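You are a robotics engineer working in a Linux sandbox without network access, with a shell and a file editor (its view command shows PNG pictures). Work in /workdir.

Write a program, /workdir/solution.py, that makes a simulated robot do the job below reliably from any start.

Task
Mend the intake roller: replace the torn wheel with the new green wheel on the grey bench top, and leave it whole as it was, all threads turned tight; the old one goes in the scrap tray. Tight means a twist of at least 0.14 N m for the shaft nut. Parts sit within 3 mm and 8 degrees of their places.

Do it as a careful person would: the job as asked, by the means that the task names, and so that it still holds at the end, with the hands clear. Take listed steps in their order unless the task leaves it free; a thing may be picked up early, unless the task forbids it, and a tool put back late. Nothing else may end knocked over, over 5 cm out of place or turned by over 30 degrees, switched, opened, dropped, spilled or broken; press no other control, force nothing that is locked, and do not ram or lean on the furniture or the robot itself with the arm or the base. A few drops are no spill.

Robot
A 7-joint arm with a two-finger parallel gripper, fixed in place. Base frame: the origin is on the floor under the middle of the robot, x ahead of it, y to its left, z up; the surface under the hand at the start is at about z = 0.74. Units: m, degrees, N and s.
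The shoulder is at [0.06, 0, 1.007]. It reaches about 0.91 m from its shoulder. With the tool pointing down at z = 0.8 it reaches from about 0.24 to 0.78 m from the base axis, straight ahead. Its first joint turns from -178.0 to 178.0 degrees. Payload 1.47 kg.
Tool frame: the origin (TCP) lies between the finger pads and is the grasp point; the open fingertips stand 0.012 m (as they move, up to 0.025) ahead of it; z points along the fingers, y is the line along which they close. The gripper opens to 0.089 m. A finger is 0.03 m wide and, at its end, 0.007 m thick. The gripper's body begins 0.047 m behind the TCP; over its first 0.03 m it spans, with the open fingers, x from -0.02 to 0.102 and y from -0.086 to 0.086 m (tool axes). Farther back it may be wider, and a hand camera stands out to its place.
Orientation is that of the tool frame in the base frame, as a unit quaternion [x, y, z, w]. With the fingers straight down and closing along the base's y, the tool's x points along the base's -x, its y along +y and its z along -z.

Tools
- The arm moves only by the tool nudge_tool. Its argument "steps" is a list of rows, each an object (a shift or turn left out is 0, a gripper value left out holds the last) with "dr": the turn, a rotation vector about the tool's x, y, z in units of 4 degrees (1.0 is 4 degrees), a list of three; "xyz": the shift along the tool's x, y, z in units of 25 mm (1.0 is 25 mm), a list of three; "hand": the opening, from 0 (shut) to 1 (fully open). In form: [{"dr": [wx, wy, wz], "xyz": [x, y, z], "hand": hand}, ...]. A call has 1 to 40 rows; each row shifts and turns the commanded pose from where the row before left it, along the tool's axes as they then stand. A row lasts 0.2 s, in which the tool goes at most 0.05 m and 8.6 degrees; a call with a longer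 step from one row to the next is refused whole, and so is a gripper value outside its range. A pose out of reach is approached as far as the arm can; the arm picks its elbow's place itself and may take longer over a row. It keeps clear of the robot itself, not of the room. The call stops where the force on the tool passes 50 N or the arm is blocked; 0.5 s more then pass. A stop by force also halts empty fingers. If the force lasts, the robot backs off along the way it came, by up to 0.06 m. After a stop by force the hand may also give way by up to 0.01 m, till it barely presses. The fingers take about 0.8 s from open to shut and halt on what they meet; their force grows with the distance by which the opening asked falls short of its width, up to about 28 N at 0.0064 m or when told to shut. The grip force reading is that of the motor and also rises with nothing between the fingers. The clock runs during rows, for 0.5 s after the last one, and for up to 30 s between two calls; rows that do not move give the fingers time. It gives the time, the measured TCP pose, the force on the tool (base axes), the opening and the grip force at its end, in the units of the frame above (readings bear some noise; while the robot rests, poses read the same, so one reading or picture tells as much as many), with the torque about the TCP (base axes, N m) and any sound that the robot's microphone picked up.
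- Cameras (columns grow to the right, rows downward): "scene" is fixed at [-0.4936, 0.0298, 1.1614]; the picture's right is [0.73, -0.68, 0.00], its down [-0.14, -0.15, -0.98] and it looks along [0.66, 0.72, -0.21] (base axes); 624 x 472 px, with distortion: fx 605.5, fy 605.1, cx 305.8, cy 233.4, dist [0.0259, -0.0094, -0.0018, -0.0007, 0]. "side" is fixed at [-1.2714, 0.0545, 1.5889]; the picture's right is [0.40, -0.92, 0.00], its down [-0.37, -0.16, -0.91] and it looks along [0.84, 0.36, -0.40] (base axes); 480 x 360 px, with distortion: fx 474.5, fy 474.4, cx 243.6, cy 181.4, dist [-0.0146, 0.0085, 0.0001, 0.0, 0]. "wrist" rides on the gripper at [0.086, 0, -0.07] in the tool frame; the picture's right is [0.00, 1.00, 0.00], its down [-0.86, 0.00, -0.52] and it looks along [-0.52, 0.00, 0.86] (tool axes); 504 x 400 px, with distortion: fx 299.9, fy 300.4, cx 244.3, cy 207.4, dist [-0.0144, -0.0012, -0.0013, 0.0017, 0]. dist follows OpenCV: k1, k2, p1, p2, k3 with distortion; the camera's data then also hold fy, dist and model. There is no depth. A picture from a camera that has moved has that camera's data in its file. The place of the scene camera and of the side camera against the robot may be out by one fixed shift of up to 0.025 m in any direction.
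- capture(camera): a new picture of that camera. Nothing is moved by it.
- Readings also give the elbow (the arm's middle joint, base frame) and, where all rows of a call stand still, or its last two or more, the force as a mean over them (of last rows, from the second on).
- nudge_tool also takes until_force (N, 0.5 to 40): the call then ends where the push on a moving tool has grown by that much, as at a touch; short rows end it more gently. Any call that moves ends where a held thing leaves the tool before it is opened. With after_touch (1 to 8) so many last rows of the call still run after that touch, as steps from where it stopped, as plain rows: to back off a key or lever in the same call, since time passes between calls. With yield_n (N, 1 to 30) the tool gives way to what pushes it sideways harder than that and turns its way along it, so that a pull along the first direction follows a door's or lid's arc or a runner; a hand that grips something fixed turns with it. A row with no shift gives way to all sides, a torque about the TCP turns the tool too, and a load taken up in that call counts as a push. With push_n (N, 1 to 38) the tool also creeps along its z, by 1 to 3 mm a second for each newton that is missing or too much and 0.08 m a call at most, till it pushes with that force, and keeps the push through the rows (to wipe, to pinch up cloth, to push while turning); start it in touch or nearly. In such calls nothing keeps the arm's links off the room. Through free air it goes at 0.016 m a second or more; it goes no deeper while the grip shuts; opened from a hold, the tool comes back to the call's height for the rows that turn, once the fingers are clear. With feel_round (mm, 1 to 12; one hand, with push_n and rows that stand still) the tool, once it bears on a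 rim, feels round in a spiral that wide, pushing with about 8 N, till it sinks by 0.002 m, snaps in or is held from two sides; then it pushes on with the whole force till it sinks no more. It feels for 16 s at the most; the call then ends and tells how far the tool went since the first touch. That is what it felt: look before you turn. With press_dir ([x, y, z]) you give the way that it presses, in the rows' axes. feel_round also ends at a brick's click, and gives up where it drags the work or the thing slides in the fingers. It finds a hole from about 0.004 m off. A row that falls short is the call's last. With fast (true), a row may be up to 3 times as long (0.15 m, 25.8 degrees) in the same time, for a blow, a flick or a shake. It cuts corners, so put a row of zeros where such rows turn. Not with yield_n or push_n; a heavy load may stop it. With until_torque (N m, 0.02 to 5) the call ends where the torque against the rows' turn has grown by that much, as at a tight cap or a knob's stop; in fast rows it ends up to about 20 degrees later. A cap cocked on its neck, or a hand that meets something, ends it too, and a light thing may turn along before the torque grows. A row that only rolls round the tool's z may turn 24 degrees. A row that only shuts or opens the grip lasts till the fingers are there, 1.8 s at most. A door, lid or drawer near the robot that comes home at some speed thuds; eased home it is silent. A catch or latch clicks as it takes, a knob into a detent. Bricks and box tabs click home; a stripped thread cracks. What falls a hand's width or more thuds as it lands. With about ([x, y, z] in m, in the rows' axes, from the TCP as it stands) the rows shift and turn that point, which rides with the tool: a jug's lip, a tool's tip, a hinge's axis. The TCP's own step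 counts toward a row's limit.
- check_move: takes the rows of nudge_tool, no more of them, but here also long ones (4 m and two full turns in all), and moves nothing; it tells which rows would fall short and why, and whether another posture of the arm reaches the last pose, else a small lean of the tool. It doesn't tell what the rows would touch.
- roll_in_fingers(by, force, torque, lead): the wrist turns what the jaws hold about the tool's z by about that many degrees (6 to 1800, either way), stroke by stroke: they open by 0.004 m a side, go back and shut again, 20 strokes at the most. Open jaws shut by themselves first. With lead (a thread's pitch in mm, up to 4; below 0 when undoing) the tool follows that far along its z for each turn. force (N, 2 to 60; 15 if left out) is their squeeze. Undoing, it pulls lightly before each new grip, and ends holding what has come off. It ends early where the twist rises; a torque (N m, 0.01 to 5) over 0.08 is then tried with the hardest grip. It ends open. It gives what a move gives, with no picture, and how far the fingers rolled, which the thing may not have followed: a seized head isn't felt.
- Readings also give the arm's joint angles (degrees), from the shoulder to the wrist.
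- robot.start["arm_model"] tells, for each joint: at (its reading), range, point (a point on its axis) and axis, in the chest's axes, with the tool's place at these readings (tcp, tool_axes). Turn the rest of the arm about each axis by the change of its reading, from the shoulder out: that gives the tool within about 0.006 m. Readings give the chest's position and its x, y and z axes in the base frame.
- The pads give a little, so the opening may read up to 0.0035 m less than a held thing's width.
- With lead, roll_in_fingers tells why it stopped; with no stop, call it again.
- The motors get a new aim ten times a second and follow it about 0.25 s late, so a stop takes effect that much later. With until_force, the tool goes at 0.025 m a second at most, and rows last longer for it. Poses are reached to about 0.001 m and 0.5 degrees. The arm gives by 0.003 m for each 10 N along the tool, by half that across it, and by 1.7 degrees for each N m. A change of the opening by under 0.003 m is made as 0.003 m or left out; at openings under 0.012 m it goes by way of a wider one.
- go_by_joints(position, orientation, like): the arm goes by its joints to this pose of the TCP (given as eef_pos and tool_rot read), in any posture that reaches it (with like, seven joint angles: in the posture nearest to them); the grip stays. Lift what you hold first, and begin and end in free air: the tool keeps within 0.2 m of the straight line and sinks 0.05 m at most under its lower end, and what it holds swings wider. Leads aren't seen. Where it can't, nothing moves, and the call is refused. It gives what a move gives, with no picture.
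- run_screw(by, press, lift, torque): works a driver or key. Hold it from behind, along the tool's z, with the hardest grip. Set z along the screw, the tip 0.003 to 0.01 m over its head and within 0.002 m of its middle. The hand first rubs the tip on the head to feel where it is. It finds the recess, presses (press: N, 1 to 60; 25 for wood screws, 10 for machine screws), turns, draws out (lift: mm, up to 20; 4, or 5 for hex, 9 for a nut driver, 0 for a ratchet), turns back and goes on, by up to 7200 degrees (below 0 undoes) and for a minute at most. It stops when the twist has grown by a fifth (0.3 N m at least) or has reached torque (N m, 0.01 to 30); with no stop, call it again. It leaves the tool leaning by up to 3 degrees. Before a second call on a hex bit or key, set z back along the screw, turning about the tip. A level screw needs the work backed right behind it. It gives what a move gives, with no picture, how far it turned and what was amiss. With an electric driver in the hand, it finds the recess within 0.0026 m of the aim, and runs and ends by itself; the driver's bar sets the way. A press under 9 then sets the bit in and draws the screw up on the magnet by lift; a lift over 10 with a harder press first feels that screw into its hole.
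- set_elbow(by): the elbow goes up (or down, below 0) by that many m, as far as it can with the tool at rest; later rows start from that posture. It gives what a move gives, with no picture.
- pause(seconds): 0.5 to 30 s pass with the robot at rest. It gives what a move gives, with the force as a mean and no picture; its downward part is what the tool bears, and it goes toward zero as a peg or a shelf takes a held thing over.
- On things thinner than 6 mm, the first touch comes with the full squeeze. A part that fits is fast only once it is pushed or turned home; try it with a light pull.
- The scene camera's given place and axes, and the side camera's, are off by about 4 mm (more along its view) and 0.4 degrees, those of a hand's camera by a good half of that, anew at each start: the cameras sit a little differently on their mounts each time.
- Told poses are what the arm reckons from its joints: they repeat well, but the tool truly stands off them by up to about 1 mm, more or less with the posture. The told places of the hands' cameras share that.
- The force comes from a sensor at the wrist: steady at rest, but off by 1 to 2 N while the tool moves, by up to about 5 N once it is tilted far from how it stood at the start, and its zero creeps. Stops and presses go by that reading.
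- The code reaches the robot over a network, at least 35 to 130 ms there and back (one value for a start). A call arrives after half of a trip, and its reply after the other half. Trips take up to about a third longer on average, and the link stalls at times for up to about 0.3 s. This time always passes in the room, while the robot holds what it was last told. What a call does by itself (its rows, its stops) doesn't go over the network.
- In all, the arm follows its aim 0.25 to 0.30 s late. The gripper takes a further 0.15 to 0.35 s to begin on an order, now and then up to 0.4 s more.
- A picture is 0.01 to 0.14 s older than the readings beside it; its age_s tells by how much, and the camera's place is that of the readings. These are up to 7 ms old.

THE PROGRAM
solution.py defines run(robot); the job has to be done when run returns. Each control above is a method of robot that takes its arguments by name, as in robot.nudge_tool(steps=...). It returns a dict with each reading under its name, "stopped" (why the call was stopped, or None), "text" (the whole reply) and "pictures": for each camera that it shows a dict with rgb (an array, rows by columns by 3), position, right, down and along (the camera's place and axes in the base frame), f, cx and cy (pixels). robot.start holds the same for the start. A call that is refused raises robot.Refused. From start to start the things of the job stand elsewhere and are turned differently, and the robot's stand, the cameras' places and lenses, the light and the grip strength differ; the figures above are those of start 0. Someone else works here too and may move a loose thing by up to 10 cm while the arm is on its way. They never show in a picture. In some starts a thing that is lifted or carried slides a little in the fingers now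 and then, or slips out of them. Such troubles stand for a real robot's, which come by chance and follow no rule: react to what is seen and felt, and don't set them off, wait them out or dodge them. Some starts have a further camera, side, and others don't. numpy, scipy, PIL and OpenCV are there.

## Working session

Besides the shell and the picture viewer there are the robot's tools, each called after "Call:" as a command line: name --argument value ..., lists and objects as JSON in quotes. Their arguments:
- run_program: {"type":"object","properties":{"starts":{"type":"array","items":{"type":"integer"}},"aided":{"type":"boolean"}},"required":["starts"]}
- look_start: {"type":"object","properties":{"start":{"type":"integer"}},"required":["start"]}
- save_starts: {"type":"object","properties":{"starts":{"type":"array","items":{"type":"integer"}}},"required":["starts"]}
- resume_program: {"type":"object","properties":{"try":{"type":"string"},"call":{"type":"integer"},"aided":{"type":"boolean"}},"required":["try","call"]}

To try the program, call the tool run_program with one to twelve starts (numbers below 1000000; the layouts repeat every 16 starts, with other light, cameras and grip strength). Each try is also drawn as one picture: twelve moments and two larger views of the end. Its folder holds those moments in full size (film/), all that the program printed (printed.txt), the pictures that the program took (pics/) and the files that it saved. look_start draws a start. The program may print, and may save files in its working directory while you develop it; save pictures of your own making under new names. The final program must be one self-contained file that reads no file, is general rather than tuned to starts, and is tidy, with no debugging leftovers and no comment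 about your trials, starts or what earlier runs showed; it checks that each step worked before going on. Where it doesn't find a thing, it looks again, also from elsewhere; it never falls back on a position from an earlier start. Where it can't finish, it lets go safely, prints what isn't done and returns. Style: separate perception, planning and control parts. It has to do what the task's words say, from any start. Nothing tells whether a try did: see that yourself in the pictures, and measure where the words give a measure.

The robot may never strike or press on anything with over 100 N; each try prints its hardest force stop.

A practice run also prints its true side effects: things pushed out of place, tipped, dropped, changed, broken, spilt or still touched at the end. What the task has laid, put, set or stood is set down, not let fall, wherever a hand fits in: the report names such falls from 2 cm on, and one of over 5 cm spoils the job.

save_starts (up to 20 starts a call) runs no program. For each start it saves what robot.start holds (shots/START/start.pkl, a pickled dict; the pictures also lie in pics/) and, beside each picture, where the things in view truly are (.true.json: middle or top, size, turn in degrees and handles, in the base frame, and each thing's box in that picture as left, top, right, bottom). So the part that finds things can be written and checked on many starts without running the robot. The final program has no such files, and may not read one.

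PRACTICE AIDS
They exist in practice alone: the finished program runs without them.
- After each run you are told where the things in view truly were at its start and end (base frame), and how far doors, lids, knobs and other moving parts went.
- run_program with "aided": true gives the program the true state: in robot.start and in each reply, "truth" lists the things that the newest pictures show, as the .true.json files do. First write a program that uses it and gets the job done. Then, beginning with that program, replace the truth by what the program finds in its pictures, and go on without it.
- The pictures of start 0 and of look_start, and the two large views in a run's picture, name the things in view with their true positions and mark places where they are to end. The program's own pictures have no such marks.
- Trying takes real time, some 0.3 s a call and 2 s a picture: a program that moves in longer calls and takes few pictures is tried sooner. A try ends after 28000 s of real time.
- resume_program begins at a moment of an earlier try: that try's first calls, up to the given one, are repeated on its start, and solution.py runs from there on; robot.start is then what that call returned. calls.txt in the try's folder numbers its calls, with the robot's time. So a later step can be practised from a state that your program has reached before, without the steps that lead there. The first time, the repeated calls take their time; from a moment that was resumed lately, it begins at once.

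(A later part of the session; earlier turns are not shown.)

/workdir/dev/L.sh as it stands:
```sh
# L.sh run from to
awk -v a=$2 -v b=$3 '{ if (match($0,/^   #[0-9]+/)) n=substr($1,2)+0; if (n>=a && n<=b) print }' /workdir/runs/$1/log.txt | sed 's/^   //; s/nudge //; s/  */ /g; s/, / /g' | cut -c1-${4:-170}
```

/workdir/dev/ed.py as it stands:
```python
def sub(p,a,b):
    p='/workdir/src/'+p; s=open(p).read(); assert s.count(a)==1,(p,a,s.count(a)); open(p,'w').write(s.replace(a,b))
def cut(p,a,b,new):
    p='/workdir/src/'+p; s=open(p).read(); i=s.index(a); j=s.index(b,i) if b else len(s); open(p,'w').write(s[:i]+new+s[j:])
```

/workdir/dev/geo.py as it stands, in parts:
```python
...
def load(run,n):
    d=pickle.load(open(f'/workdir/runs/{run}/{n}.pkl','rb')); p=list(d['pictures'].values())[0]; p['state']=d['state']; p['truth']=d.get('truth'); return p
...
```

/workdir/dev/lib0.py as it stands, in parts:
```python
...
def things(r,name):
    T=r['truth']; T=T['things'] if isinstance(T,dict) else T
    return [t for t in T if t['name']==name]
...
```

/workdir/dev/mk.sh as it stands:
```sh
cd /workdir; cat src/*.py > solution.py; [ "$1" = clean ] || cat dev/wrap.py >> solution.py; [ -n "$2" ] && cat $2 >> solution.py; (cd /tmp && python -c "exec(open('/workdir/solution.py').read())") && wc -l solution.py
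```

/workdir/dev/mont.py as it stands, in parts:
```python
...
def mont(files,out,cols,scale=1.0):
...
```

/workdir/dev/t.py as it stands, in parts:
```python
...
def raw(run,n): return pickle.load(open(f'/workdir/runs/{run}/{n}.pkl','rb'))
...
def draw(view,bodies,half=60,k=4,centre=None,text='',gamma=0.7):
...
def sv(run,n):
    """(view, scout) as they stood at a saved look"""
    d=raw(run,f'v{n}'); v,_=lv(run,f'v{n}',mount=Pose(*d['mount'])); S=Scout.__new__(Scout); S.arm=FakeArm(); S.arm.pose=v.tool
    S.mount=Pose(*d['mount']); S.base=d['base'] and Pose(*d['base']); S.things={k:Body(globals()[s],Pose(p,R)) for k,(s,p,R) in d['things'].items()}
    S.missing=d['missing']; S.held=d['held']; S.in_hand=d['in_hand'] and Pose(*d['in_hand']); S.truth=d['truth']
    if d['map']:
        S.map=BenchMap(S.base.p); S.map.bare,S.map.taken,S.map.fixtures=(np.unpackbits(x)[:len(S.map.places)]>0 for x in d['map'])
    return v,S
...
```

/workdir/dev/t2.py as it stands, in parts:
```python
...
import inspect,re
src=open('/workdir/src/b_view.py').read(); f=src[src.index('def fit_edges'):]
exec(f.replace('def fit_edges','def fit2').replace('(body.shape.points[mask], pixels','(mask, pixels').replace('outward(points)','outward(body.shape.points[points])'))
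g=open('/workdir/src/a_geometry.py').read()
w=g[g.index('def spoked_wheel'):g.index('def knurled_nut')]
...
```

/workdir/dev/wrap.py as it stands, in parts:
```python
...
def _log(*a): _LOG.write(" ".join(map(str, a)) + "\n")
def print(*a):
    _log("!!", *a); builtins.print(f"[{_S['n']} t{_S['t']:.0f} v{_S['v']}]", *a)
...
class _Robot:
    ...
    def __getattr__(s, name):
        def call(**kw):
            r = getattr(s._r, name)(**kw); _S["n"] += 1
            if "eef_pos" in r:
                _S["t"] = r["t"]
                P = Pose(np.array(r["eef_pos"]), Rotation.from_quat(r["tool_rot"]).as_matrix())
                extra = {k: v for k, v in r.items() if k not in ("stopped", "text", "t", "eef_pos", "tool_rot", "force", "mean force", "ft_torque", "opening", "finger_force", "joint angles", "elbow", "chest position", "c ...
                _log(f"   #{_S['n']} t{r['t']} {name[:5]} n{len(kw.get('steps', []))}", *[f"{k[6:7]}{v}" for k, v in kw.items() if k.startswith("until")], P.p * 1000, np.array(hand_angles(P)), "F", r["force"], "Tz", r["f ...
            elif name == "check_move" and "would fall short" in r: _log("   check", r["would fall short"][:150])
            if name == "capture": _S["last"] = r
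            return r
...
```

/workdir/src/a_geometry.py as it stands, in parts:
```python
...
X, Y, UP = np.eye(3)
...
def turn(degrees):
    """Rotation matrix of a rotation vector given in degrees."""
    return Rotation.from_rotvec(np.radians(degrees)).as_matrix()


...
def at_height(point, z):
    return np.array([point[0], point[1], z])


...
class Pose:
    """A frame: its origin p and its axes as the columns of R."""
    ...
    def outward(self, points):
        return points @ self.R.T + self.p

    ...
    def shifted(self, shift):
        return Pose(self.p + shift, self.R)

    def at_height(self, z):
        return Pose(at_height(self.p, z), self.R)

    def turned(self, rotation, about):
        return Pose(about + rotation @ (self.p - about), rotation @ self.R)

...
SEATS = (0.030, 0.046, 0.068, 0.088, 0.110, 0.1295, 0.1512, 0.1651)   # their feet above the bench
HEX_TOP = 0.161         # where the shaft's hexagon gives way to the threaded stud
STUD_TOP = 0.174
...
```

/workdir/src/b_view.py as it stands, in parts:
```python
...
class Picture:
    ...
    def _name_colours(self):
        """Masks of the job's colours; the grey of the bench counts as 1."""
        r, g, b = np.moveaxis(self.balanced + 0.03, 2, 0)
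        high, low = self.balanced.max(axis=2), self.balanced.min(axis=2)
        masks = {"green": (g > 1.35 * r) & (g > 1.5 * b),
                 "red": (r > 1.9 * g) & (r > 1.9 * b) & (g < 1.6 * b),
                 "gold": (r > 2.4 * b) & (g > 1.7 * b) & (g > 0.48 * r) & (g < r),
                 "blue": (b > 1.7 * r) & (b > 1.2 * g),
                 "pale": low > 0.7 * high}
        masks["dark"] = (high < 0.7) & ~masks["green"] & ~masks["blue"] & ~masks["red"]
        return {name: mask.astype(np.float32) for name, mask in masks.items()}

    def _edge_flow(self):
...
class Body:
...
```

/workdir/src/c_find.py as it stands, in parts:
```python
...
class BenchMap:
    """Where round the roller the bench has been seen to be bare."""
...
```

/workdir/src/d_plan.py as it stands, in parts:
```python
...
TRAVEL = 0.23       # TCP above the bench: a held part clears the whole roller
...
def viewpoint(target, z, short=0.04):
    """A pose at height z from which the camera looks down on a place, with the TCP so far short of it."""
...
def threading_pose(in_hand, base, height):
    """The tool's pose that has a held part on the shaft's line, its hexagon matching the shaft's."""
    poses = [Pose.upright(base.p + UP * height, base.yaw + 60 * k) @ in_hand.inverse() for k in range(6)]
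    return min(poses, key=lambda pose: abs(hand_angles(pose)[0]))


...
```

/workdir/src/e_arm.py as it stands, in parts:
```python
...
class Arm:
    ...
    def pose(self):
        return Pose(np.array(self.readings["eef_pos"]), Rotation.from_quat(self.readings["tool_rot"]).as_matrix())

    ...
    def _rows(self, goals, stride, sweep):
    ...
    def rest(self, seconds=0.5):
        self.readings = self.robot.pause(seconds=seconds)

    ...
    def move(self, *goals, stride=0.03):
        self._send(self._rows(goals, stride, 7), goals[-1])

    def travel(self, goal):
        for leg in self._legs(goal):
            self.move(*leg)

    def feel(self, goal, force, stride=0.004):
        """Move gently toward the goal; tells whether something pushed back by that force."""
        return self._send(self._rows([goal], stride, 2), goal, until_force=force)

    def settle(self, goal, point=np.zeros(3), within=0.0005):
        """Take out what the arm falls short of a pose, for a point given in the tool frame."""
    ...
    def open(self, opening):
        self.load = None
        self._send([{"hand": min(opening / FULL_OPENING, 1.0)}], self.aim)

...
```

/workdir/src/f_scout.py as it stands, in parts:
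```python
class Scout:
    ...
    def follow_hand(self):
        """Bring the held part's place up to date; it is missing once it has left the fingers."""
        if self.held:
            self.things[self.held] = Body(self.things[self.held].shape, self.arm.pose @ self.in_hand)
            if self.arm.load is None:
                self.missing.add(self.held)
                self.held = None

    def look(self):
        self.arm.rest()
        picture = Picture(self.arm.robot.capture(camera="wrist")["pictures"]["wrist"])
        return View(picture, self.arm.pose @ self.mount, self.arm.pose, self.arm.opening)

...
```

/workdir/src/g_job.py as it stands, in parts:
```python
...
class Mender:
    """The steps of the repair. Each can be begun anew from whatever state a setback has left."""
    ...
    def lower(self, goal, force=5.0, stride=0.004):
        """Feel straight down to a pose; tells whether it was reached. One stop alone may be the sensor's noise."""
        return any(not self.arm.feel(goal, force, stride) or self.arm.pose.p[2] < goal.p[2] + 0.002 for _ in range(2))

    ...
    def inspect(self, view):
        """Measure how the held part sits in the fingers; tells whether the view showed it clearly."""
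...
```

```bash
cd /workdir && sed -i 's/and "joints allow" not in k}/and "joints allow" not in k and "stopped in" not in k}/' dev/wrap.py && sed -i "s/s\/nudge \/\/;/s\/nudge \/\/; s\/{.stopped in.*\/\/;/" dev/L.sh && sh dev/L.sh 009_start13 218 245 | grep -v pause; grep -h "held\|refit" runs/009_*/log.txt | sed 's/mid \[[^]]*\]//; s/  */ /g' | cut -c1-140; cat > dev/t9.py <<'EOF'
exec(open('/workdir/dev/t.py').read())
ims=[]
for r in sorted(glob.glob('/workdir/runs/009_*')):
    r=os.path.basename(r)
    for n in range(10,45):
        if os.path.exists(f'/workdir/runs/{r}/v{n}.pkl') and raw(r,f'v{n}')['held']=='upper spacer' and not (r.endswith('13') and n>32):
            v,S=sv(r,n); S.follow_hand(); ims.append(draw(v,[S.things[S.held]],50,3,text=f'{r} {n}'))
mont(ims,'/workdir/dev/z.png',5)
EOF
python dev/t9.py
```

```text
#218 t353.6 n13 f5.0 [ 389.9 -698.6 771.3] [ 9.9 30.9] F [-0.3 -0.1 -0.4] Tz 0.01 op 66.5 0.1 
#219 t354.4 n1 [ 390.1 -698.3 768.9] [ 9.9 30.9] F [-0.3 -0.2 -0.5] Tz 0.02 op 66.5 0.2 
#220 t355.6 n1 [ 390. -698.4 769.3] [10. 30.9] F [-0.6 0.1 0.3] Tz 0.02 op 50.4 27.9 
#221 t357.4 n6 [ 389.8 -698.5 818.7] [10. 30.8] F [-0.4 -0.3 -1.3] Tz 0.02 op 50.4 27.6 
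> bring_to_shaft new wheel 3
#222 t359.2 n6 [ 389.6 -698.3 968.4] [10. 30.7] F [-0.1 0.1 -1.4] Tz -0.02 op 50.4 27.7 
#223 t361.4 n8 [ 345.8 -483.9 970.1] [ 0.1 30.9] F [-0.5 -0.1 -1.0] Tz 0.02 op 50.4 28.2 
 VIEW v27
> inspect
 held WHEEL mid [ 351. -492.8 951.6] yaw 143.2 tilt 0.2 s0.63 slid [-0.1 -0.1 0.1] [ 0.1 0.1 -0.2] TRUE green wheel d [-0. 0.2 -0.4] dyaw 0.2 tilt 0
< inspect True
 refit [ 0.2 -0.6 0. ]
#227 t366.8 n4 [ 379.3 -548.6 969.8] [22.1 31.1] F [-0.6 0.0 -1.0] Tz 0.01 op 50.4 28.0 
#228 t367.7 n1 [ 379.4 -548.4 953.2] [22.1 30.9] F [-0.6 -0.4 -0.9] Tz 0.04 op 50.4 28.4 
#229 t369.5 n6 f5.0 [ 379.9 -547.8 933.5] [22. 30.9] F [-0.3 -0.4 -0.8] Tz 0.03 op 50.4 27.9 
> enter_hexagon
#230 t370.3 n1 [ 379.9 -548. 932. ] [22. 30.9] F [-0.1 -0.2 -0.9] Tz 0.0 op 50.4 28.0 
#231 t372.6 n8 f7 [ 379.6 -547.7 927.4] [22.1 30.8] F [-0.8 0.8 -1.2] Tz 0.0 op 50.4 27.8 row 8: TOUCH 
#233 t375.5 n5 f7 [ 379.8 -547.8 928.3] [22. 30.9] F [-0.3 0.1 -0.7] Tz 0.0 op 50.4 28.5 row 5: TOUCH 
#235 t377.4 n1 [ 380.7 -547.9 932.8] [22. 30.9] F [-0.5 -0.2 -0.5] Tz 0.01 op 50.4 28.1 
#236 t378.2 n1 [ 379.1 -548.5 931.7] [22.1 30.9] F [-0.5 -0.2 -1.0] Tz 0.02 op 50.4 28.0 
#237 t379.0 n1 [ 379.2 -548.5 932.4] [22.1 30.9] F [-0.5 -0.2 -0.9] Tz 0.02 op 50.4 27.8 
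#238 t380.0 n1 [ 379.7 -547.6 932.4] [22. 30.9] F [-0.5 -0.3 -0.8] Tz 0.03 op 50.4 27.6 
#239 t382.4 n8 f7 [ 379.4 -547.5 927.4] [22. 30.9] F [-0.8 0.3 -1.1] Tz 0.01 op 50.4 28.6 row 8: TOUCH 
#241 t385.3 n5 f7 [ 379.7 -547.9 928.2] [22. 31.] F [-0.5 -0.2 -0.7] Tz 0.02 op 50.4 27.9 row 5: TOUCH 
#243 t387.2 n1 [ 381.4 -548.7 932.4] [23.3 30.5] F [-0.5 -0.2 -0.7] Tz 0.02 op 50.4 27.8 
#244 t388.0 n1 [ 380.6 -548.1 932.2] [23.4 30.5] F [-0.4 -0.2 -1.0] Tz 0.02 op 50.4 28.3 
#245 t390.4 n8 f7 [ 380.3 -548.3 928.5] [23.4 30.5] F [-0.4 -0.3 -0.7] Tz 0.02 op 50.4 28.3 row 8: TOUCH 
 held NUT yaw 114.9 tilt 1.6 s0.54 slid [-1.2 0. 2.2] [0. 1.6 0. ] TRUE shaft nut d [-0.6 -1.2 -0.5] dyaw -18.1 tilt 1
 held COLLAR yaw 8.2 tilt 0.2 s0.69 slid [-0.3 0.1 -0. ] [-0.1 -0.1 0.1] TRUE shaft collar d [-0. -0.6 -0. ] dyaw 0.2 tilt 0
 held WHEEL yaw 2.0 tilt 1.6 s0.62 slid [-0.4 0. -0.2] [-0.8 1.5 1.3] TRUE green wheel d [ 0.2 0.1 -0.4] dyaw 0.0 tilt 1
 held SPACER yaw -17.9 tilt 0.2 s0.32 slid [ 0.4 -0. -0.6] [ 0.9 0.3 -1.5] TRUE hex spacer d [ 0.1 -0.3 1. ] dyaw 2.1 tilt 0
 held TORN_WHEEL yaw -7.1 tilt 0.3 s0.56 slid [-0.4 0. 0. ] [-0.1 -0.1 0.1] TRUE torn wheel d [ 0.2 -0.3 -0.5] dyaw -0.1 tilt 0
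 held WHEEL yaw -119.1 tilt 0.2 s0.62 slid [-0.2 0. -0.1] [ 0. 0.1 -0. ] TRUE green wheel d [-0.4 -0.1 0.2] dyaw -0.1 tilt 0
 refit [-0.3 0.6 0. ]
 held SPACER yaw 62.2 tilt 0.4 s0.32 slid [-0.4 0. 0.2] [ 0.2 0.2 -0.3] TRUE hex spacer d [-0.6 -0.7 0. ] dyaw 2.2 tilt 0
 refit [-0.3 0.3 0. ]
 held WHEEL yaw 58.5 tilt 0.3 s0.65 slid [-0.3 0. 0. ] [-0. 0.1 0. ] TRUE green wheel d [ 0.1 -0.7 -0. ] dyaw 0.5 tilt 0
 refit [-0.1 0. 0. ]
 held WHEEL yaw 56.1 tilt 2.4 s0.60 slid [-1.5 0. 0.4] [-1.3 2.5 2.3] TRUE green wheel d [ 0. 0.1 -0.1] dyaw 0.1 tilt 2
 refit [-0.2 0.3 0. ]
 held COLLAR yaw 1.3 tilt 0.2 s0.71 slid [-0.2 0. 0.3] [-2.1 -0.4 3.6] TRUE shaft collar d [-0. -0.9 -0. ] dyaw 1.3 tilt 0
 refit [-0.2 0.1 0. ]
 held NUT yaw 128.6 tilt 30.4 s0.43 slid [-0.6 0. 0.6] [-0. -0.4 0. ] TRUE shaft nut d [-0.8 -0.4 -1.2] dyaw -19.4 tilt 31
 held NUT yaw 128.7 tilt 30.0 s0.43 slid [-0.5 0. -0.5] [-0. -0.6 0. ] TRUE shaft nut d [-0. -1. -0.8] dyaw -15.3 tilt 30
 held NUT yaw 159.1 tilt 1.1 s0.56 slid [-0.2 -0.1 0.2] [-0. -0.9 -0.1] TRUE shaft nut d [-0. 0.2 0. ] dyaw -18.9 tilt 1
 held COLLAR yaw 58.9 tilt 0.2 s0.71 slid [ 0.1 -0.1 -0.2] [ 0.1 -0.3 -0.2] TRUE shaft collar d [ 0.1 0.3 -0.9] dyaw -0.1 tilt 0
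 held WHEEL yaw 55.7 tilt 0.5 s0.62 slid [ 0.3 -0.1 -0.3] [-0.1 0.1 0.1] TRUE green wheel d [ 0.6 0.4 -0.2] dyaw -0.3 tilt 0
 held SPACER yaw 36.9 tilt 0.5 s0.40 slid [-0. -0.1 -0.4] [ 0.2 0.3 -0.4] TRUE hex spacer d [0. 0.4 0.2] dyaw -0.1 tilt 0
 held TORN_WHEEL yaw -8.7 tilt 0.1 s0.54 slid [ 0. -0.1 -0.3] [-0.1 0.1 0.1] TRUE torn wheel d [ 0.6 0.3 -0.2] dyaw -0.7 tilt 0
 held WHEEL yaw 143.2 tilt 0.2 s0.63 slid [-0.1 -0.1 0.1] [ 0.1 0.1 -0.2] TRUE green wheel d [-0. 0.2 -0.4] dyaw 0.2 tilt 0
 refit [ 0.2 -0.6 0. ]
 held WHEEL yaw 142.7 tilt 0.5 s0.64 slid [-0.1 -0. 0. ] [-0. -0.1 0.1] TRUE green wheel d [-0.3 0.3 -0.4] dyaw -0.3 tilt 0
 refit [-0.1 -0.3 0. ]
 held SPACER yaw 46.2 tilt 18.2 s0.33 slid [-10.9 -0.2 13.5] [ 1.4 -17.7 -1.5] TRUE hex spacer d [ -1.6 2.8 -17.2] dyaw 1.2 tilt 0
 refit [ 0.2 -0.4 0. ]
 held SPACER yaw 45.2 tilt 14.9 s0.39 slid [-3.1 0. 1.9] [-0.8 3.4 0.7] TRUE hex spacer d [ -1.6 4.3 -21. ] dyaw 0.2 tilt 7
 refit [ 0.2 -0.3 0. ]
 held SPACER yaw 42.0 tilt 14.6 s0.43 slid [ 3.3 -0.1 -3.9] [-2.1 -0.1 2.1] TRUE hex spacer d [ -1.8 3.2 -16.4] dyaw -3.0 tilt 9
 refit [ 0.1 -0.4 0. ]
 held SPACER yaw 37.7 tilt 13.5 s0.33 slid [ 5.7 -0. -6.1] [-3.6 1. 3.6] TRUE hex spacer d [-0.6 1.3 -7.9] dyaw -7.3 tilt 12
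 refit [ 0.2 -0.3 0. ]
 held SPACER yaw 38.0 tilt 12.8 s0.34 slid [-0.1 0. 0.3] [ 0.6 0.7 -0.6] TRUE hex spacer d [-0.6 1.9 -8.6] dyaw -6.0 tilt 12
 refit [ 0.1 -0.1 0. ]
 held SPACER yaw 43.5 tilt 12.6 s0.34 slid [-0.1 0. 0.3] [ 3.9 0.5 -4.1] TRUE hex spacer d [-0.6 1.9 -9.2] dyaw -0.5 tilt 12
 refit [-0. -0.3 0. ]
 held NUT yaw -178.7 tilt 0.8 s0.51 slid [-1. 0. 1.] [0. 0.5 0. ] TRUE shaft nut d [-0.9 0.5 -1.1] dyaw -17.7 tilt 0
 held COLLAR yaw 62.2 tilt 0.5 s0.70 slid [-0. 0. -0.4] [ 1. -0.3 -1.6] TRUE shaft collar d [-0.5 0.5 -0.7] dyaw 2.2 tilt 0
 held WHEEL yaw 51.8 tilt 0.3 s0.64 slid [-0.3 0. -0.5] [-0. 0.1 0. ] TRUE green wheel d [-0.4 0.2 0. ] dyaw -0.2 tilt 0
 held SPACER yaw 67.2 tilt 0.4 s0.48 slid [-0.8 -0. -0.1] [ 0.9 -0. -1.5] TRUE hex spacer d [-0.4 0.6 -1.3] dyaw 2.2 tilt 1
 held TORN_WHEEL yaw -2.7 tilt 0.5 s0.51 slid [-0.1 0. -0.5] [-0.1 -0.2 0.2] TRUE torn wheel d [ 0.3 0.5 -0.1] dyaw 0.3 tilt 0
 held WHEEL yaw 118.3 tilt 0.2 s0.61 slid [-0.1 -0. -0. ] [ 0.1 -0.2 -0.1] TRUE green wheel d [ 0. 0.6 -0.7] dyaw 0.3 tilt 0
 refit [ 0.7 -0.1 0. ]
 held WHEEL yaw 118.5 tilt 11.0 s0.64 slid [ 0. 0. -0.7] [ 0.3 -10.8 -0.5] TRUE green wheel d [-0.3 0.2 -0.7] dyaw -0.5 tilt 11
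 refit [ 0.6 -0.4 0. ]
 held SPACER yaw 167.0 tilt 0.5 s0.43 slid [ 0.3 -0. -0.3] [ 1.1 0.4 -1.9] TRUE hex spacer d [ 0.5 0.6 -0.4] dyaw 2.0 tilt 0
 refit [ 0.4 -0.5 0. ]
 held WHEEL yaw 165.1 tilt 0.3 s0.62 slid [ 0.1 -0. -0.2] [ 0.2 0.1 -0.4] TRUE green wheel d [ 0. 0.8 -0.6] dyaw 0.1 tilt 0
 refit [0.3 0. 0. ]
 held COLLAR yaw 104.4 tilt 0.9 s0.69 slid [-0.2 0. -0.2] [ 0.9 -0.6 -1.4] TRUE shaft collar d [ 0.2 0.7 -0.7] dyaw -0.6 tilt 1
 refit [ 0.3 -0.2 0. ]
 held NUT yaw 172.8 tilt 30.5 s0.44 slid [-1.3 0.1 0.8] [-0. -0.2 0. ] TRUE shaft nut d [-0.5 0.6 -1.4] dyaw -18.2 tilt 31
 held NUT yaw -88.0 tilt 0.7 s0.55 slid [-1.7 0.1 0.7] [0. 0.4 0. ] TRUE shaft nut d [-0.7 -2.2 -1.8] dyaw -18.0 tilt 0
 held COLLAR yaw 149.9 tilt 1.4 s0.71 slid [-1.2 0.2 0.4] [-0.3 -1.6 0.5] TRUE shaft collar d [-0.4 -1.2 -2.2] dyaw -0.1 tilt 0
 held WHEEL yaw 125.5 tilt 0.9 s0.63 slid [-0.4 0.2 0.1] [-0.1 -0.7 0.1] TRUE green wheel d [-1.1 -0.5 -1.7] dyaw 0.5 tilt 1
 held SPACER yaw 144.7 tilt 0.4 s0.46 slid [-0.8 0.2 0.5] [ 1.4 -0.2 -2.2] TRUE hex spacer d [-0.9 -0.4 -2.1] dyaw 2.7 tilt 0
 held TORN_WHEEL yaw 76.4 tilt 1.0 s0.54 slid [-0.7 0.2 0. ] [-0.3 -0.8 0.5] TRUE torn wheel d [-0.6 -0.3 -0.7] dyaw 0.4 tilt 0
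 held WHEEL yaw 79.7 tilt 21.0 s0.57 slid [-0.1 0.1 -0.1] [-0. 0.3 0. ] TRUE green wheel d [-0.8 -0.7 -1.5] dyaw 1.7 tilt 21
 held WHEEL yaw 98.4 tilt 0.4 s0.55 slid [-0.1 -0. 0.1] [-0. 0. 0.1] TRUE green wheel d [ 0.2 -1.4 -1.3] dyaw 0.4 tilt 0
 held WHEEL yaw 137.9 tilt 0.7 s0.63 slid [ 0. 0.2 -0.1] [-0.3 -0.7 0.5] TRUE green wheel d [-0.9 -0.9 -1.9] dyaw -0.1 tilt 0
 refit [-0.2 0.6 0. ]
 held SPACER yaw -164.6 tilt 0.4 s0.35 slid [-0.1 0.2 -0. ] [-1.6 -0.3 2.5] TRUE hex spacer d [-0.7 -0.8 -1. ] dyaw -0.6 tilt 0
 refit [-0.1 0.5 0. ]
 held WHEEL yaw -165.2 tilt 0.7 s0.63 slid [-0.1 0.2 -0.3] [ 0. -0.7 -0. ] TRUE green wheel d [-0.2 -1.1 -0.9] dyaw -0.2 tilt 0
 refit [0.3 0.8 0. ]
 held COLLAR yaw 135.2 tilt 1.9 s0.72 slid [-0.6 0.2 0.6] [-0.1 -1.8 0.2] TRUE shaft collar d [-0.2 -0.5 -1.4] dyaw 0.2 tilt 0
 refit [0.2 0.6 0. ]
 held NUT yaw -96.2 tilt 30.2 s0.44 slid [-1.8 0.1 1.2] [ 0. -0.5 -0. ] TRUE shaft nut d [-1.4 -1.2 -2.8] dyaw -18.2 tilt 31
```

View /workdir/dev/z.png

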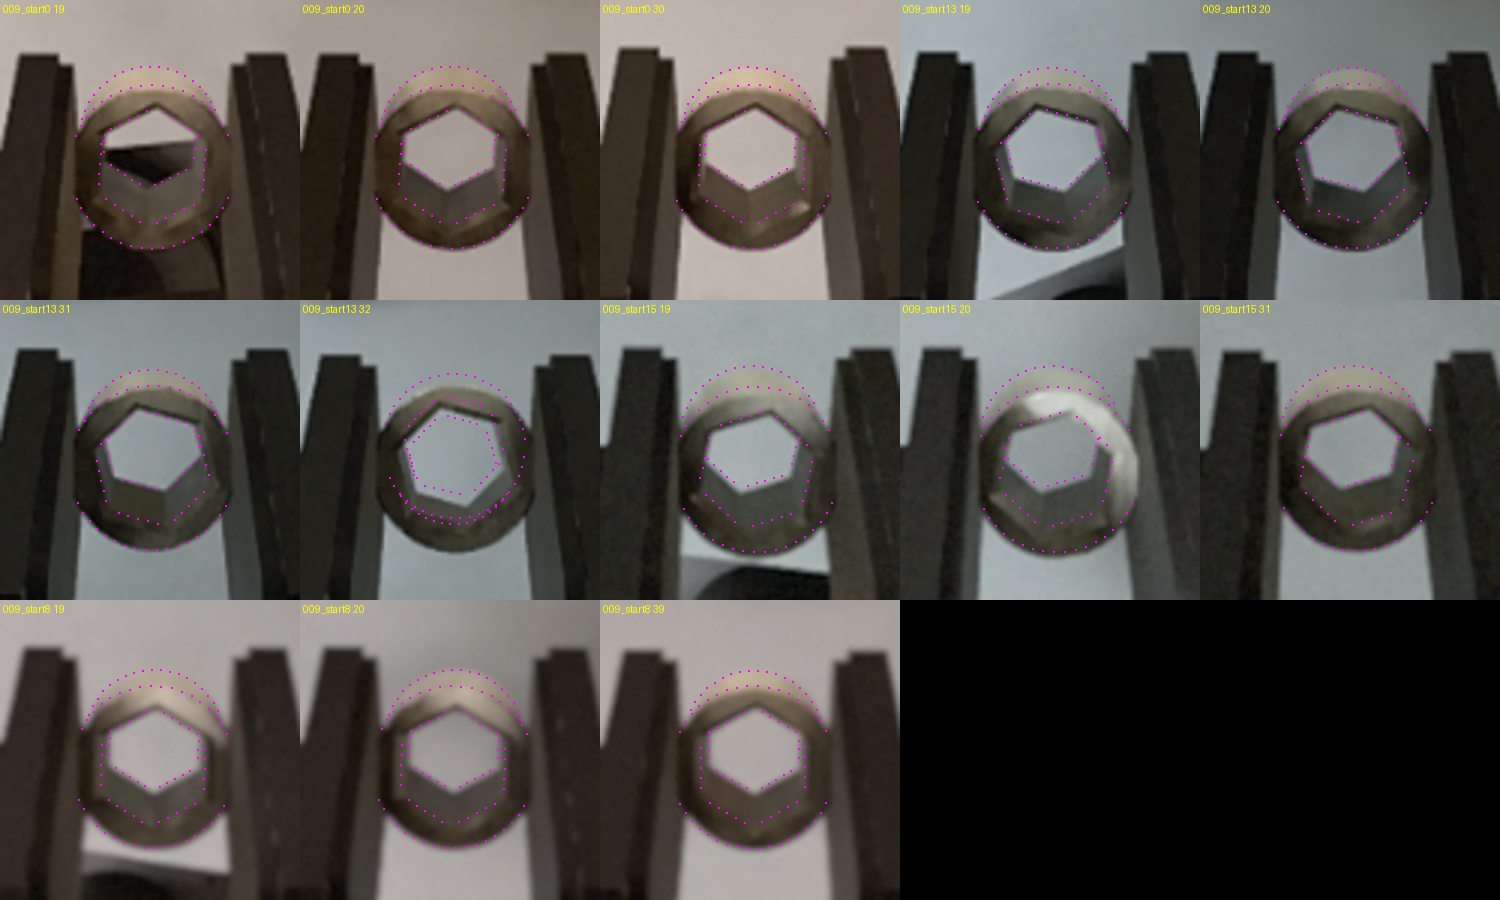

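```bash
cd /workdir && cat > dev/state.py <<'EOF'
# state.py run view -> python text that restores the scout
import sys,pickle,base64,zlib
d=pickle.load(open(f'/workdir/runs/{sys.argv[1]}/v{sys.argv[2]}.pkl','rb')); d={k:d[k] for k in ('mount','base','things','missing','held','in_hand','map')}
print('import base64,zlib\n_D=pickle.loads(zlib.decompress(base64.b64decode(%r)))'%base64.b64encode(zlib.compress(pickle.dumps(d))))
print('''
def _restore(robot):
    robot.start=dict(robot.start); robot.start["pictures"]=robot.capture(camera="wrist")["pictures"]
    M=Mender(robot); S=M.scout; d=_D
    S.mount=Pose(*d['mount']); S.base=Pose(*d['base']); S.things={k:Body(globals()[s],Pose(p,R)) for k,(s,p,R) in d['things'].items()}
    S.missing=d['missing']; S.held=d['held']; S.in_hand=d['in_hand'] and Pose(*d['in_hand']); S.torn=3; S.shaft=S.base
    S.map=BenchMap(S.base.p); S.map.bare,S.map.taken,S.map.fixtures=(np.unpackbits(x)[:len(S.map.places)]>0 for x in d['map'])
    M.arm.safe_level=S.bench+TRAVEL
    if S.held: M.arm.load=S.things[S.held].shape.width
    return M
''')
EOF
python dev/state.py 009_start13 27 > dev/x.py; cat >> dev/x.py <<'EOF'
def _run(robot):
    M=_restore(robot); A,S=M.arm,M.scout
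    base=S.base.shifted(np.array([-0.0002,0.0007,0]))
    def raw(rows,**k):
        A.readings=robot.nudge_tool(steps=rows,**k); _log('   TEXT',A.readings['stopped'],'|',A.readings['text'].split(']]')[-1].replace('\n',' ')[:300]); A.aim=A.pose
        _log('   part',(A.pose.outward(S.in_hand.p)-base.p)*1000)
    for k,(off,tw,mode) in enumerate([((0,0),0,'round'),((1.5,0),0,'round'),((0,-1.5),2,'round'),((0,0),5,'round'),((0,-1.2),0,'yield'),((0,1.2),3,'wiggle'),((1.2,0),-3,'wiggle')]):
        _log('=====',off,tw,mode)
        def at(h): return threading_pose(S.in_hand,base,h).turned(turn(UP*tw),base.p).shifted(at_height(off,0)/1000)
        A.move(at(STUD_TOP+0.01)); M.lower(at(HEX_TOP+0.002)); A.settle(at(HEX_TOP+0.002),S.in_hand.p)
        down=(-UP@A.aim.R).tolist()
        try:
            if mode=='round': raw([{}]*2,push_n=8,feel_round=2,press_dir=down)
            if mode=='yield': raw(A._rows([at(SEATS[3]+0.004)],0.002,2),yield_n=2,until_force=15)
            if mode=='wiggle':
                w=np.array(down)*1.5/4; rows=[{'dr':(w*s).tolist()} for s in [1]*3+[-1]*6+[1]*6+[-1]*3]
                raw(rows,push_n=6,press_dir=down,about=S.in_hand.p.tolist(),yield_n=2)
        except robot.Refused as e: _log('REFUSED',e)
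        A.rest()
        A.feel(A.aim.at_height(at(STUD_TOP+0.01).p[2]),25,0.005)
        A.travel(viewpoint(base.p,A.safe_level,0.08)); M.inspect(S.look())
EOF
python - <<'EOF'
exec(open('dev/ed.py').read())
cut('b_view.py','        high, low = self.bal','        return {name: mask','''        masks = {"green": (g > 1.35 * r) & (g > 1.5 * b),
                 "red": (r > 1.9 * g) & (r > 1.9 * b) & (g < 1.6 * b),
                 "gold": (r > 2.4 * b) & (g > 1.7 * b) & (g > 0.48 * r) & (g < r),
                 "blue": (b > 1.7 * r) & (b > 1.2 * g)}
        dim = self.balanced.max(axis=2) < 0.7
        masks["dull"] = ~(masks["green"] | masks["blue"] | masks["red"] | (masks["gold"] & ~dim))
        masks["dark"] = masks["dull"] & dim
''')
s=open('src/a_geometry.py').read().replace('"pale"','"dull"'); open('src/a_geometry.py','w').write(s)
EOF
sh dev/mk.sh dev dev/x.py
```

```text
1560 solution.py
```

Call:
resume_program --try "009_start13" --call 228 --aided true

```text
start 13: the program ran to its end; ended at 521 s after 72 calls; force stops 0; side effects: ir wheel1 is still touched; picture: runs/010_start13/film.png
truly, at the start (base frame, m): roller pulley middle [0.387, -0.553, 0.778], turned -135.0 degrees; green wheel middle [0.387, -0.553, 0.797], turned -135.0 degrees; hex spacer middle [0.387, -0.553, 0.818], turned -135.0 degrees; green wheel middle [0.395, -0.707, 0.751], turned 88.0 degrees; hex spacer middle [0.387, -0.553, 0.86], turned -135.0 degrees; green wheel middle [0.387, -0.553, 0.88], turned -135.0 degrees; shaft collar middle [0.387, -0.553, 0.897], turned -135.0 degrees; shaft nut middle [0.387, -0.553, 0.912], turned -135.0 degrees; torn wheel middle [0.387, -0.553, 0.839], turned -135.0 degrees
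truly, at the end (base frame, m): roller pulley middle [0.387, -0.553, 0.778], turned -135.0 degrees; green wheel middle [0.387, -0.553, 0.797], turned -135.0 degrees; hex spacer middle [0.387, -0.553, 0.818], turned -135.0 degrees; green wheel middle [0.351, -0.491, 0.951], turned 84.0 degrees; hex spacer middle [0.231, -0.419, 0.75], turned -143.0 degrees; green wheel middle [0.388, -0.369, 0.751], turned -124.0 degrees; shaft collar middle [0.481, -0.428, 0.746], turned -121.0 degrees; shaft nut middle [0.243, -0.508, 0.747], turned 178.0 degrees; torn wheel middle [0.147, -0.718, 0.755], turned 172.0 degrees; guard nut middle [0.574, -0.331, 0.758], turned -135.0 degrees; scrap tray middle [0.147, -0.719, 0.76], turned -117.0 degrees; guard nut middle [0.609, -0.296, 0.758], turned -135.0 degrees; guard board middle [0.655, -0.307, 0.751], turned -135.0 degrees; fuse guard middle [0.681, -0.332, 0.763], turned -135.0 degrees; white standoff middle [0.644, -0.261, 0.768], turned -135.0 degrees; intake roller leaflet middle [0.558, -0.833, 0.873], turned -139.0 degrees
```

```bash
cd /workdir && sh dev/L.sh 010_start13 0 999 330 | grep -v "inspect\|VIEW\| n[1-4] \[[^]]*9[4-7].\..\?\]"
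```

```text
===== (0 0) 0 round
#3 t370.5 n6 f5.0 [ 379.5 -546.4 932.6] [22. 30.9] F [-0.3 -0.1 -0.8] Tz 0.01 op 50.4 28.1 
#4 t392.0 n2 [ 379.6 -547.2 857.3] [20.8 30.7] F [-1.7 -1.0 1.2] Tz 0.01 op 50.4 27.6 row 2: it sank and bears again or is held from two sides {'the tool went since the first touch': [0.0004 -0.0001 0.0001]}
TEXT stopped in row 2: it sank and bears again or is held from two sides; the commanded pose is now the measured one | stopped in row 2: it sank and bears again or is held from two sides; the commanded pose is now the measured one
part [ 0.1 -0.7 88. ]
#5 t393.1 pause n0 [ 379.6 -547.2 857.3] [20.8 30.7] F [-1.7 0.2 0.3] Tz 0.01 op 50.4 27.6 
#6 t397.6 n20 f25 [ 381. -548.6 953.2] [20.8 30.7] F [-0.4 -0.1 -1.1] Tz 0.01 op 50.4 28.0 
#9 t400.8 pause n0 [ 347.6 -485. 969.3] [ 0.5 31.2] F [-0.6 -0.2 -0.7] Tz 0.02 op 50.4 28.0 
 held WHEEL mid [ 352.6 -493.2 950.6] yaw 143.7 tilt 0.4 s0.64 slid [-0.2 -0.1 0.1] [ 0.1 -0.1 -0.2] TRUE green wheel d [-0.4 -0.2 -0.4] dyaw -0.3 tilt 0
===== (1.5 0) 0 round
#12 t405.9 n6 f5.0 [ 382.2 -547.9 932.2] [21.8 30.9] F [-0.5 0.0 -1.0] Tz 0.01 op 50.4 27.8 
#13 t406.7 n1 [ 381.8 -546.5 932. ] [21.7 30.9] F [-0.6 -0.1 -0.8] Tz 0.02 op 50.4 28.2 
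#14 t407.5 n1 [ 380.3 -547.1 932. ] [21.9 30.9] F [-0.2 -0.1 -0.8] Tz 0.01 op 50.4 27.6 
#15 t408.3 n1 [ 380.7 -546.7 932.9] [21.7 30.9] F [-0.9 -0.5 -1.0] Tz 0.05 op 50.4 27.8 
#16 t415.7 n2 [ 379.3 -547.5 857.3] [22.3 31.1] F [-0.3 -0.1 0.3] Tz 0.03 op 50.4 27.6 row 2: it sank and bears again or is held from two sides {'the tool went since the first touch': [-0.0017 -0.0007 -0.0714]}
TEXT stopped in row 2: it sank and bears again or is held from two sides; the commanded pose is now the measured one | stopped in row 2: it sank and bears again or is held from two sides; the commanded pose is now the measured one
part [ 0. -0.8 87.9]
#17 t416.8 pause n0 [ 379.4 -547.6 857.3] [22.3 31.1] F [-0.4 -0.2 0.0] Tz 0.03 op 50.4 28.1 
#18 t421.4 n20 f25 [ 379.4 -547.8 952.9] [22.4 31.1] F [-0.4 -0.6 -0.8] Tz 0.04 op 50.4 28.0 
#21 t424.9 pause n0 [ 346.8 -484. 969. ] [ 0.3 31.1] F [-0.4 -0.2 -0.7] Tz 0.02 op 50.4 28.0 
 held WHEEL mid [ 351.7 -492.2 950.2] yaw 143.5 tilt 0.5 s0.64 slid [-0.1 -0. -0. ] [-0. -0. 0.] TRUE green wheel d [-0.3 -0.2 -0.8] dyaw -0.5 tilt 0
===== (0 -1.5) 2 round
#24 t430.1 n6 f5.0 [ 379.7 -548.3 931.8] [23.8 31. ] F [-0.5 -0.5 -0.5] Tz 0.04 op 50.4 27.3 
#25 t431.0 n1 [ 378.8 -549.4 932.8] [23.9 31.1] F [-0.6 -0.3 -0.5] Tz 0.03 op 50.4 27.7 
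#26 t431.8 n1 [ 379.6 -548.4 932.4] [23.8 31. ] F [-0.6 -0.2 -0.6] Tz 0.03 op 50.4 27.6 
#27 t442.8 n2 [ 379.3 -547.7 857.3] [24. 31.4] F [-0.9 0.8 5.3] Tz 0.0 op 50.4 28.0 {'the tool went since the first touch': [-0.0003 0.0006 -0.0711]}
TEXT None | 
part [ 0.3 -0.8 87.9]
#28 t443.9 pause n0 [ 379.4 -547.7 857.3] [23.9 31.4] F [-1.1 0.5 5.3] Tz 0.03 op 50.4 27.9 
#29 t448.4 n20 f25 [ 378.8 -546.6 948.7] [23.8 31. ] F [-0.5 -0.1 -0.9] Tz 0.01 op 50.4 27.8 
#32 t451.9 pause n0 [ 345.9 -483. 964.9] [-0.1 30.7] F [-0.5 -0.1 -0.6] Tz 0.02 op 50.4 28.3 
 held WHEEL mid [ 350.7 -491. 946. ] yaw 143.0 tilt 0.4 s0.64 slid [-0.1 0. -0. ] [-0. -0.1 0. ] TRUE green wheel d [-0.3 -0. -1. ] dyaw 0.0 tilt 0
===== (0 0) 5 round
#35 t457.2 n6 f5.0 [ 378.5 -547.5 929. ] [27. 31.] F [-0.1 -0.5 1.4] Tz 0.01 op 50.4 27.5 
#36 t458.0 n1 [ 378.6 -547.3 929.2] [26.9 30.8] F [-0.2 -2.4 -0.3] Tz -0.02 op 50.4 28.1 
#37 t458.8 n1 [ 379.5 -547.1 932.6] [27. 30.8] F [-0.3 -0.1 -1.0] Tz 0.01 op 50.4 27.9 
#38 t459.6 n1 [ 379.3 -547.3 932.6] [27. 30.8] F [-0.5 -0.1 -0.8] Tz 0.01 op 50.4 27.9 
#39 t467.2 n2 [ 379.1 -547.5 911.9] [25.7 31.9] F [0.1 -0.9 0.3] Tz -0.02 op 50.4 28.1 row 2: it sank and bears again or is held from two sides {'the tool went since the first touch': [0.0 0.0006 -0.016]}
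TEXT stopped in row 2: it sank and bears again or is held from two sides; the commanded pose is now the measured one | stopped in row 2: it sank and bears again or is held from two sides; the commanded pose is now the measured one
part [ 0.3 -0.6 142.6]
#40 t468.3 pause n0 [ 379.1 -547.5 911.9] [25.7 31.9] F [-0.1 -0.6 -0.3] Tz -0.01 op 50.4 27.9 
#41 t470.7 n9 f25 [ 378.9 -547.6 953.3] [25.8 32. ] F [-0.4 0.0 -0.7] Tz 0.0 op 50.4 27.6 
#44 t474.1 pause n0 [ 345.9 -483.2 968.7] [-0. 31.2] F [-0.6 -0.5 -0.8] Tz 0.04 op 50.4 27.7 
 held WHEEL mid [ 350.7 -491.3 949.8] yaw 143.0 tilt 0.4 s0.64 slid [-0.1 -0. 0. ] [-0. -0.1 0. ] TRUE green wheel d [-0.3 0.7 -0.2] dyaw -0.0 tilt 0
===== (0 -1.2) 0 yield
#47 t479.4 n6 f5.0 [ 379.3 -547.7 931.8] [21.9 31.6] F [-0.6 -0.2 -0.8] Tz 0.02 op 50.4 27.8 
#48 t481.8 n36 f15 [ 379.4 -547.5 926.9] [22.1 31.8] F [-0.4 0.2 -1.2] Tz 0.01 op 50.4 27.3 row 10: TOUCH 
TEXT stopped in row 10: the force on the tool changed by as much as was asked; the commanded pose now lies on the row's line as far along as the tool got | stopped in row 10: the force on the tool changed by as much as was asked; the commanded pose now lies on the row's line as far along as the tool got
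part [ 0.2 -0.9 157.5]
#49 t482.9 pause n0 [ 379.4 -547.6 927.4] [22.1 31.8] F [-0.6 1.2 -2.0] Tz 0.02 op 50.4 27.7 
#50 t484.7 n6 f25 [ 379.3 -547.6 954.6] [22.1 31.9] F [-0.6 0.1 -1.1] Tz 0.01 op 50.4 27.8 
#53 t488.0 pause n0 [ 346.4 -483.8 970.3] [ 0.2 31.3] F [-0.4 -0.1 -0.8] Tz 0.02 op 50.4 28.4 
 held WHEEL mid [ 351.3 -491.8 951.4] yaw 143.3 tilt 0.2 s0.64 slid [-0.1 0. -0. ] [ 0. -0. -0.] TRUE green wheel d [-0.7 0.2 -0.6] dyaw -0.7 tilt 0
===== (0 1.2) 3 wiggle
#56 t493.5 n6 f5.0 [ 379.4 -545.9 933.2] [25. 31.2] F [-0.5 -0.1 -0.7] Tz 0.02 op 50.4 28.0 
#57 t497.7 n18 [ 379.5 -547.6 901.4] [24.9 31.4] F [-1.0 -1.2 -0.5] Tz 0.01 op 50.4 27.5 
TEXT None | 
part [ 0.3 -0.5 131.9]
#58 t498.8 pause n0 [ 379.5 -547.6 901.4] [24.8 31.3] F [-0.8 -1.0 -1.1] Tz -0.02 op 50.4 27.8 
#59 t501.6 n11 f25 [ 379.7 -547.4 952.7] [24.9 31.3] F [-0.6 -0.1 -1.1] Tz 0.01 op 50.4 28.0 
#62 t504.9 pause n0 [ 346.3 -483.7 969.1] [ 0.4 31.1] F [-0.5 -0.4 -0.8] Tz 0.03 op 50.4 28.2 
 held WHEEL mid [ 351.1 -491.6 950.1] yaw 143.4 tilt 0.3 s0.64 slid [-0.1 0. -0. ] [-0. -0. 0.] TRUE green wheel d [0.1 0.4 0.1] dyaw -0.6 tilt 0
===== (1.2 0) -3 wiggle
#65 t509.9 n6 f5.0 [ 381.5 -546.5 932.1] [19. 31.1] F [-0.4 -0.1 -0.8] Tz 0.01 op 50.4 27.7 
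#66 t514.2 n18 [ 379.7 -547.1 906.5] [19.3 30.8] F [0.6 -4.1 -1.5] Tz 0.02 op 50.4 28.2 
TEXT None | 
part [ -0.4 -0.6 136.9]
#67 t515.2 pause n0 [ 379.7 -547.1 906.6] [19.4 30.8] F [0.4 -3.8 -1.2] Tz 0.03 op 50.4 27.6 
#68 t517.9 n10 f25 [ 379.1 -547.7 954.6] [19.4 30.7] F [-0.4 -0.1 -0.9] Tz 0.0 op 50.4 27.7 
#71 t520.9 pause n0 [ 346.1 -483.5 969.8] [ 0.3 30.8] F [-0.5 -0.2 -0.8] Tz 0.02 op 50.4 28.0 
 held WHEEL mid [ 350.9 -491.2 950.7] yaw 143.2 tilt 0.5 s0.64 slid [-0.1 -0. 0. ] [-0. -0. 0.] TRUE green wheel d [-0.1 -0.2 -0.3] dyaw -0.8 tilt 1
```

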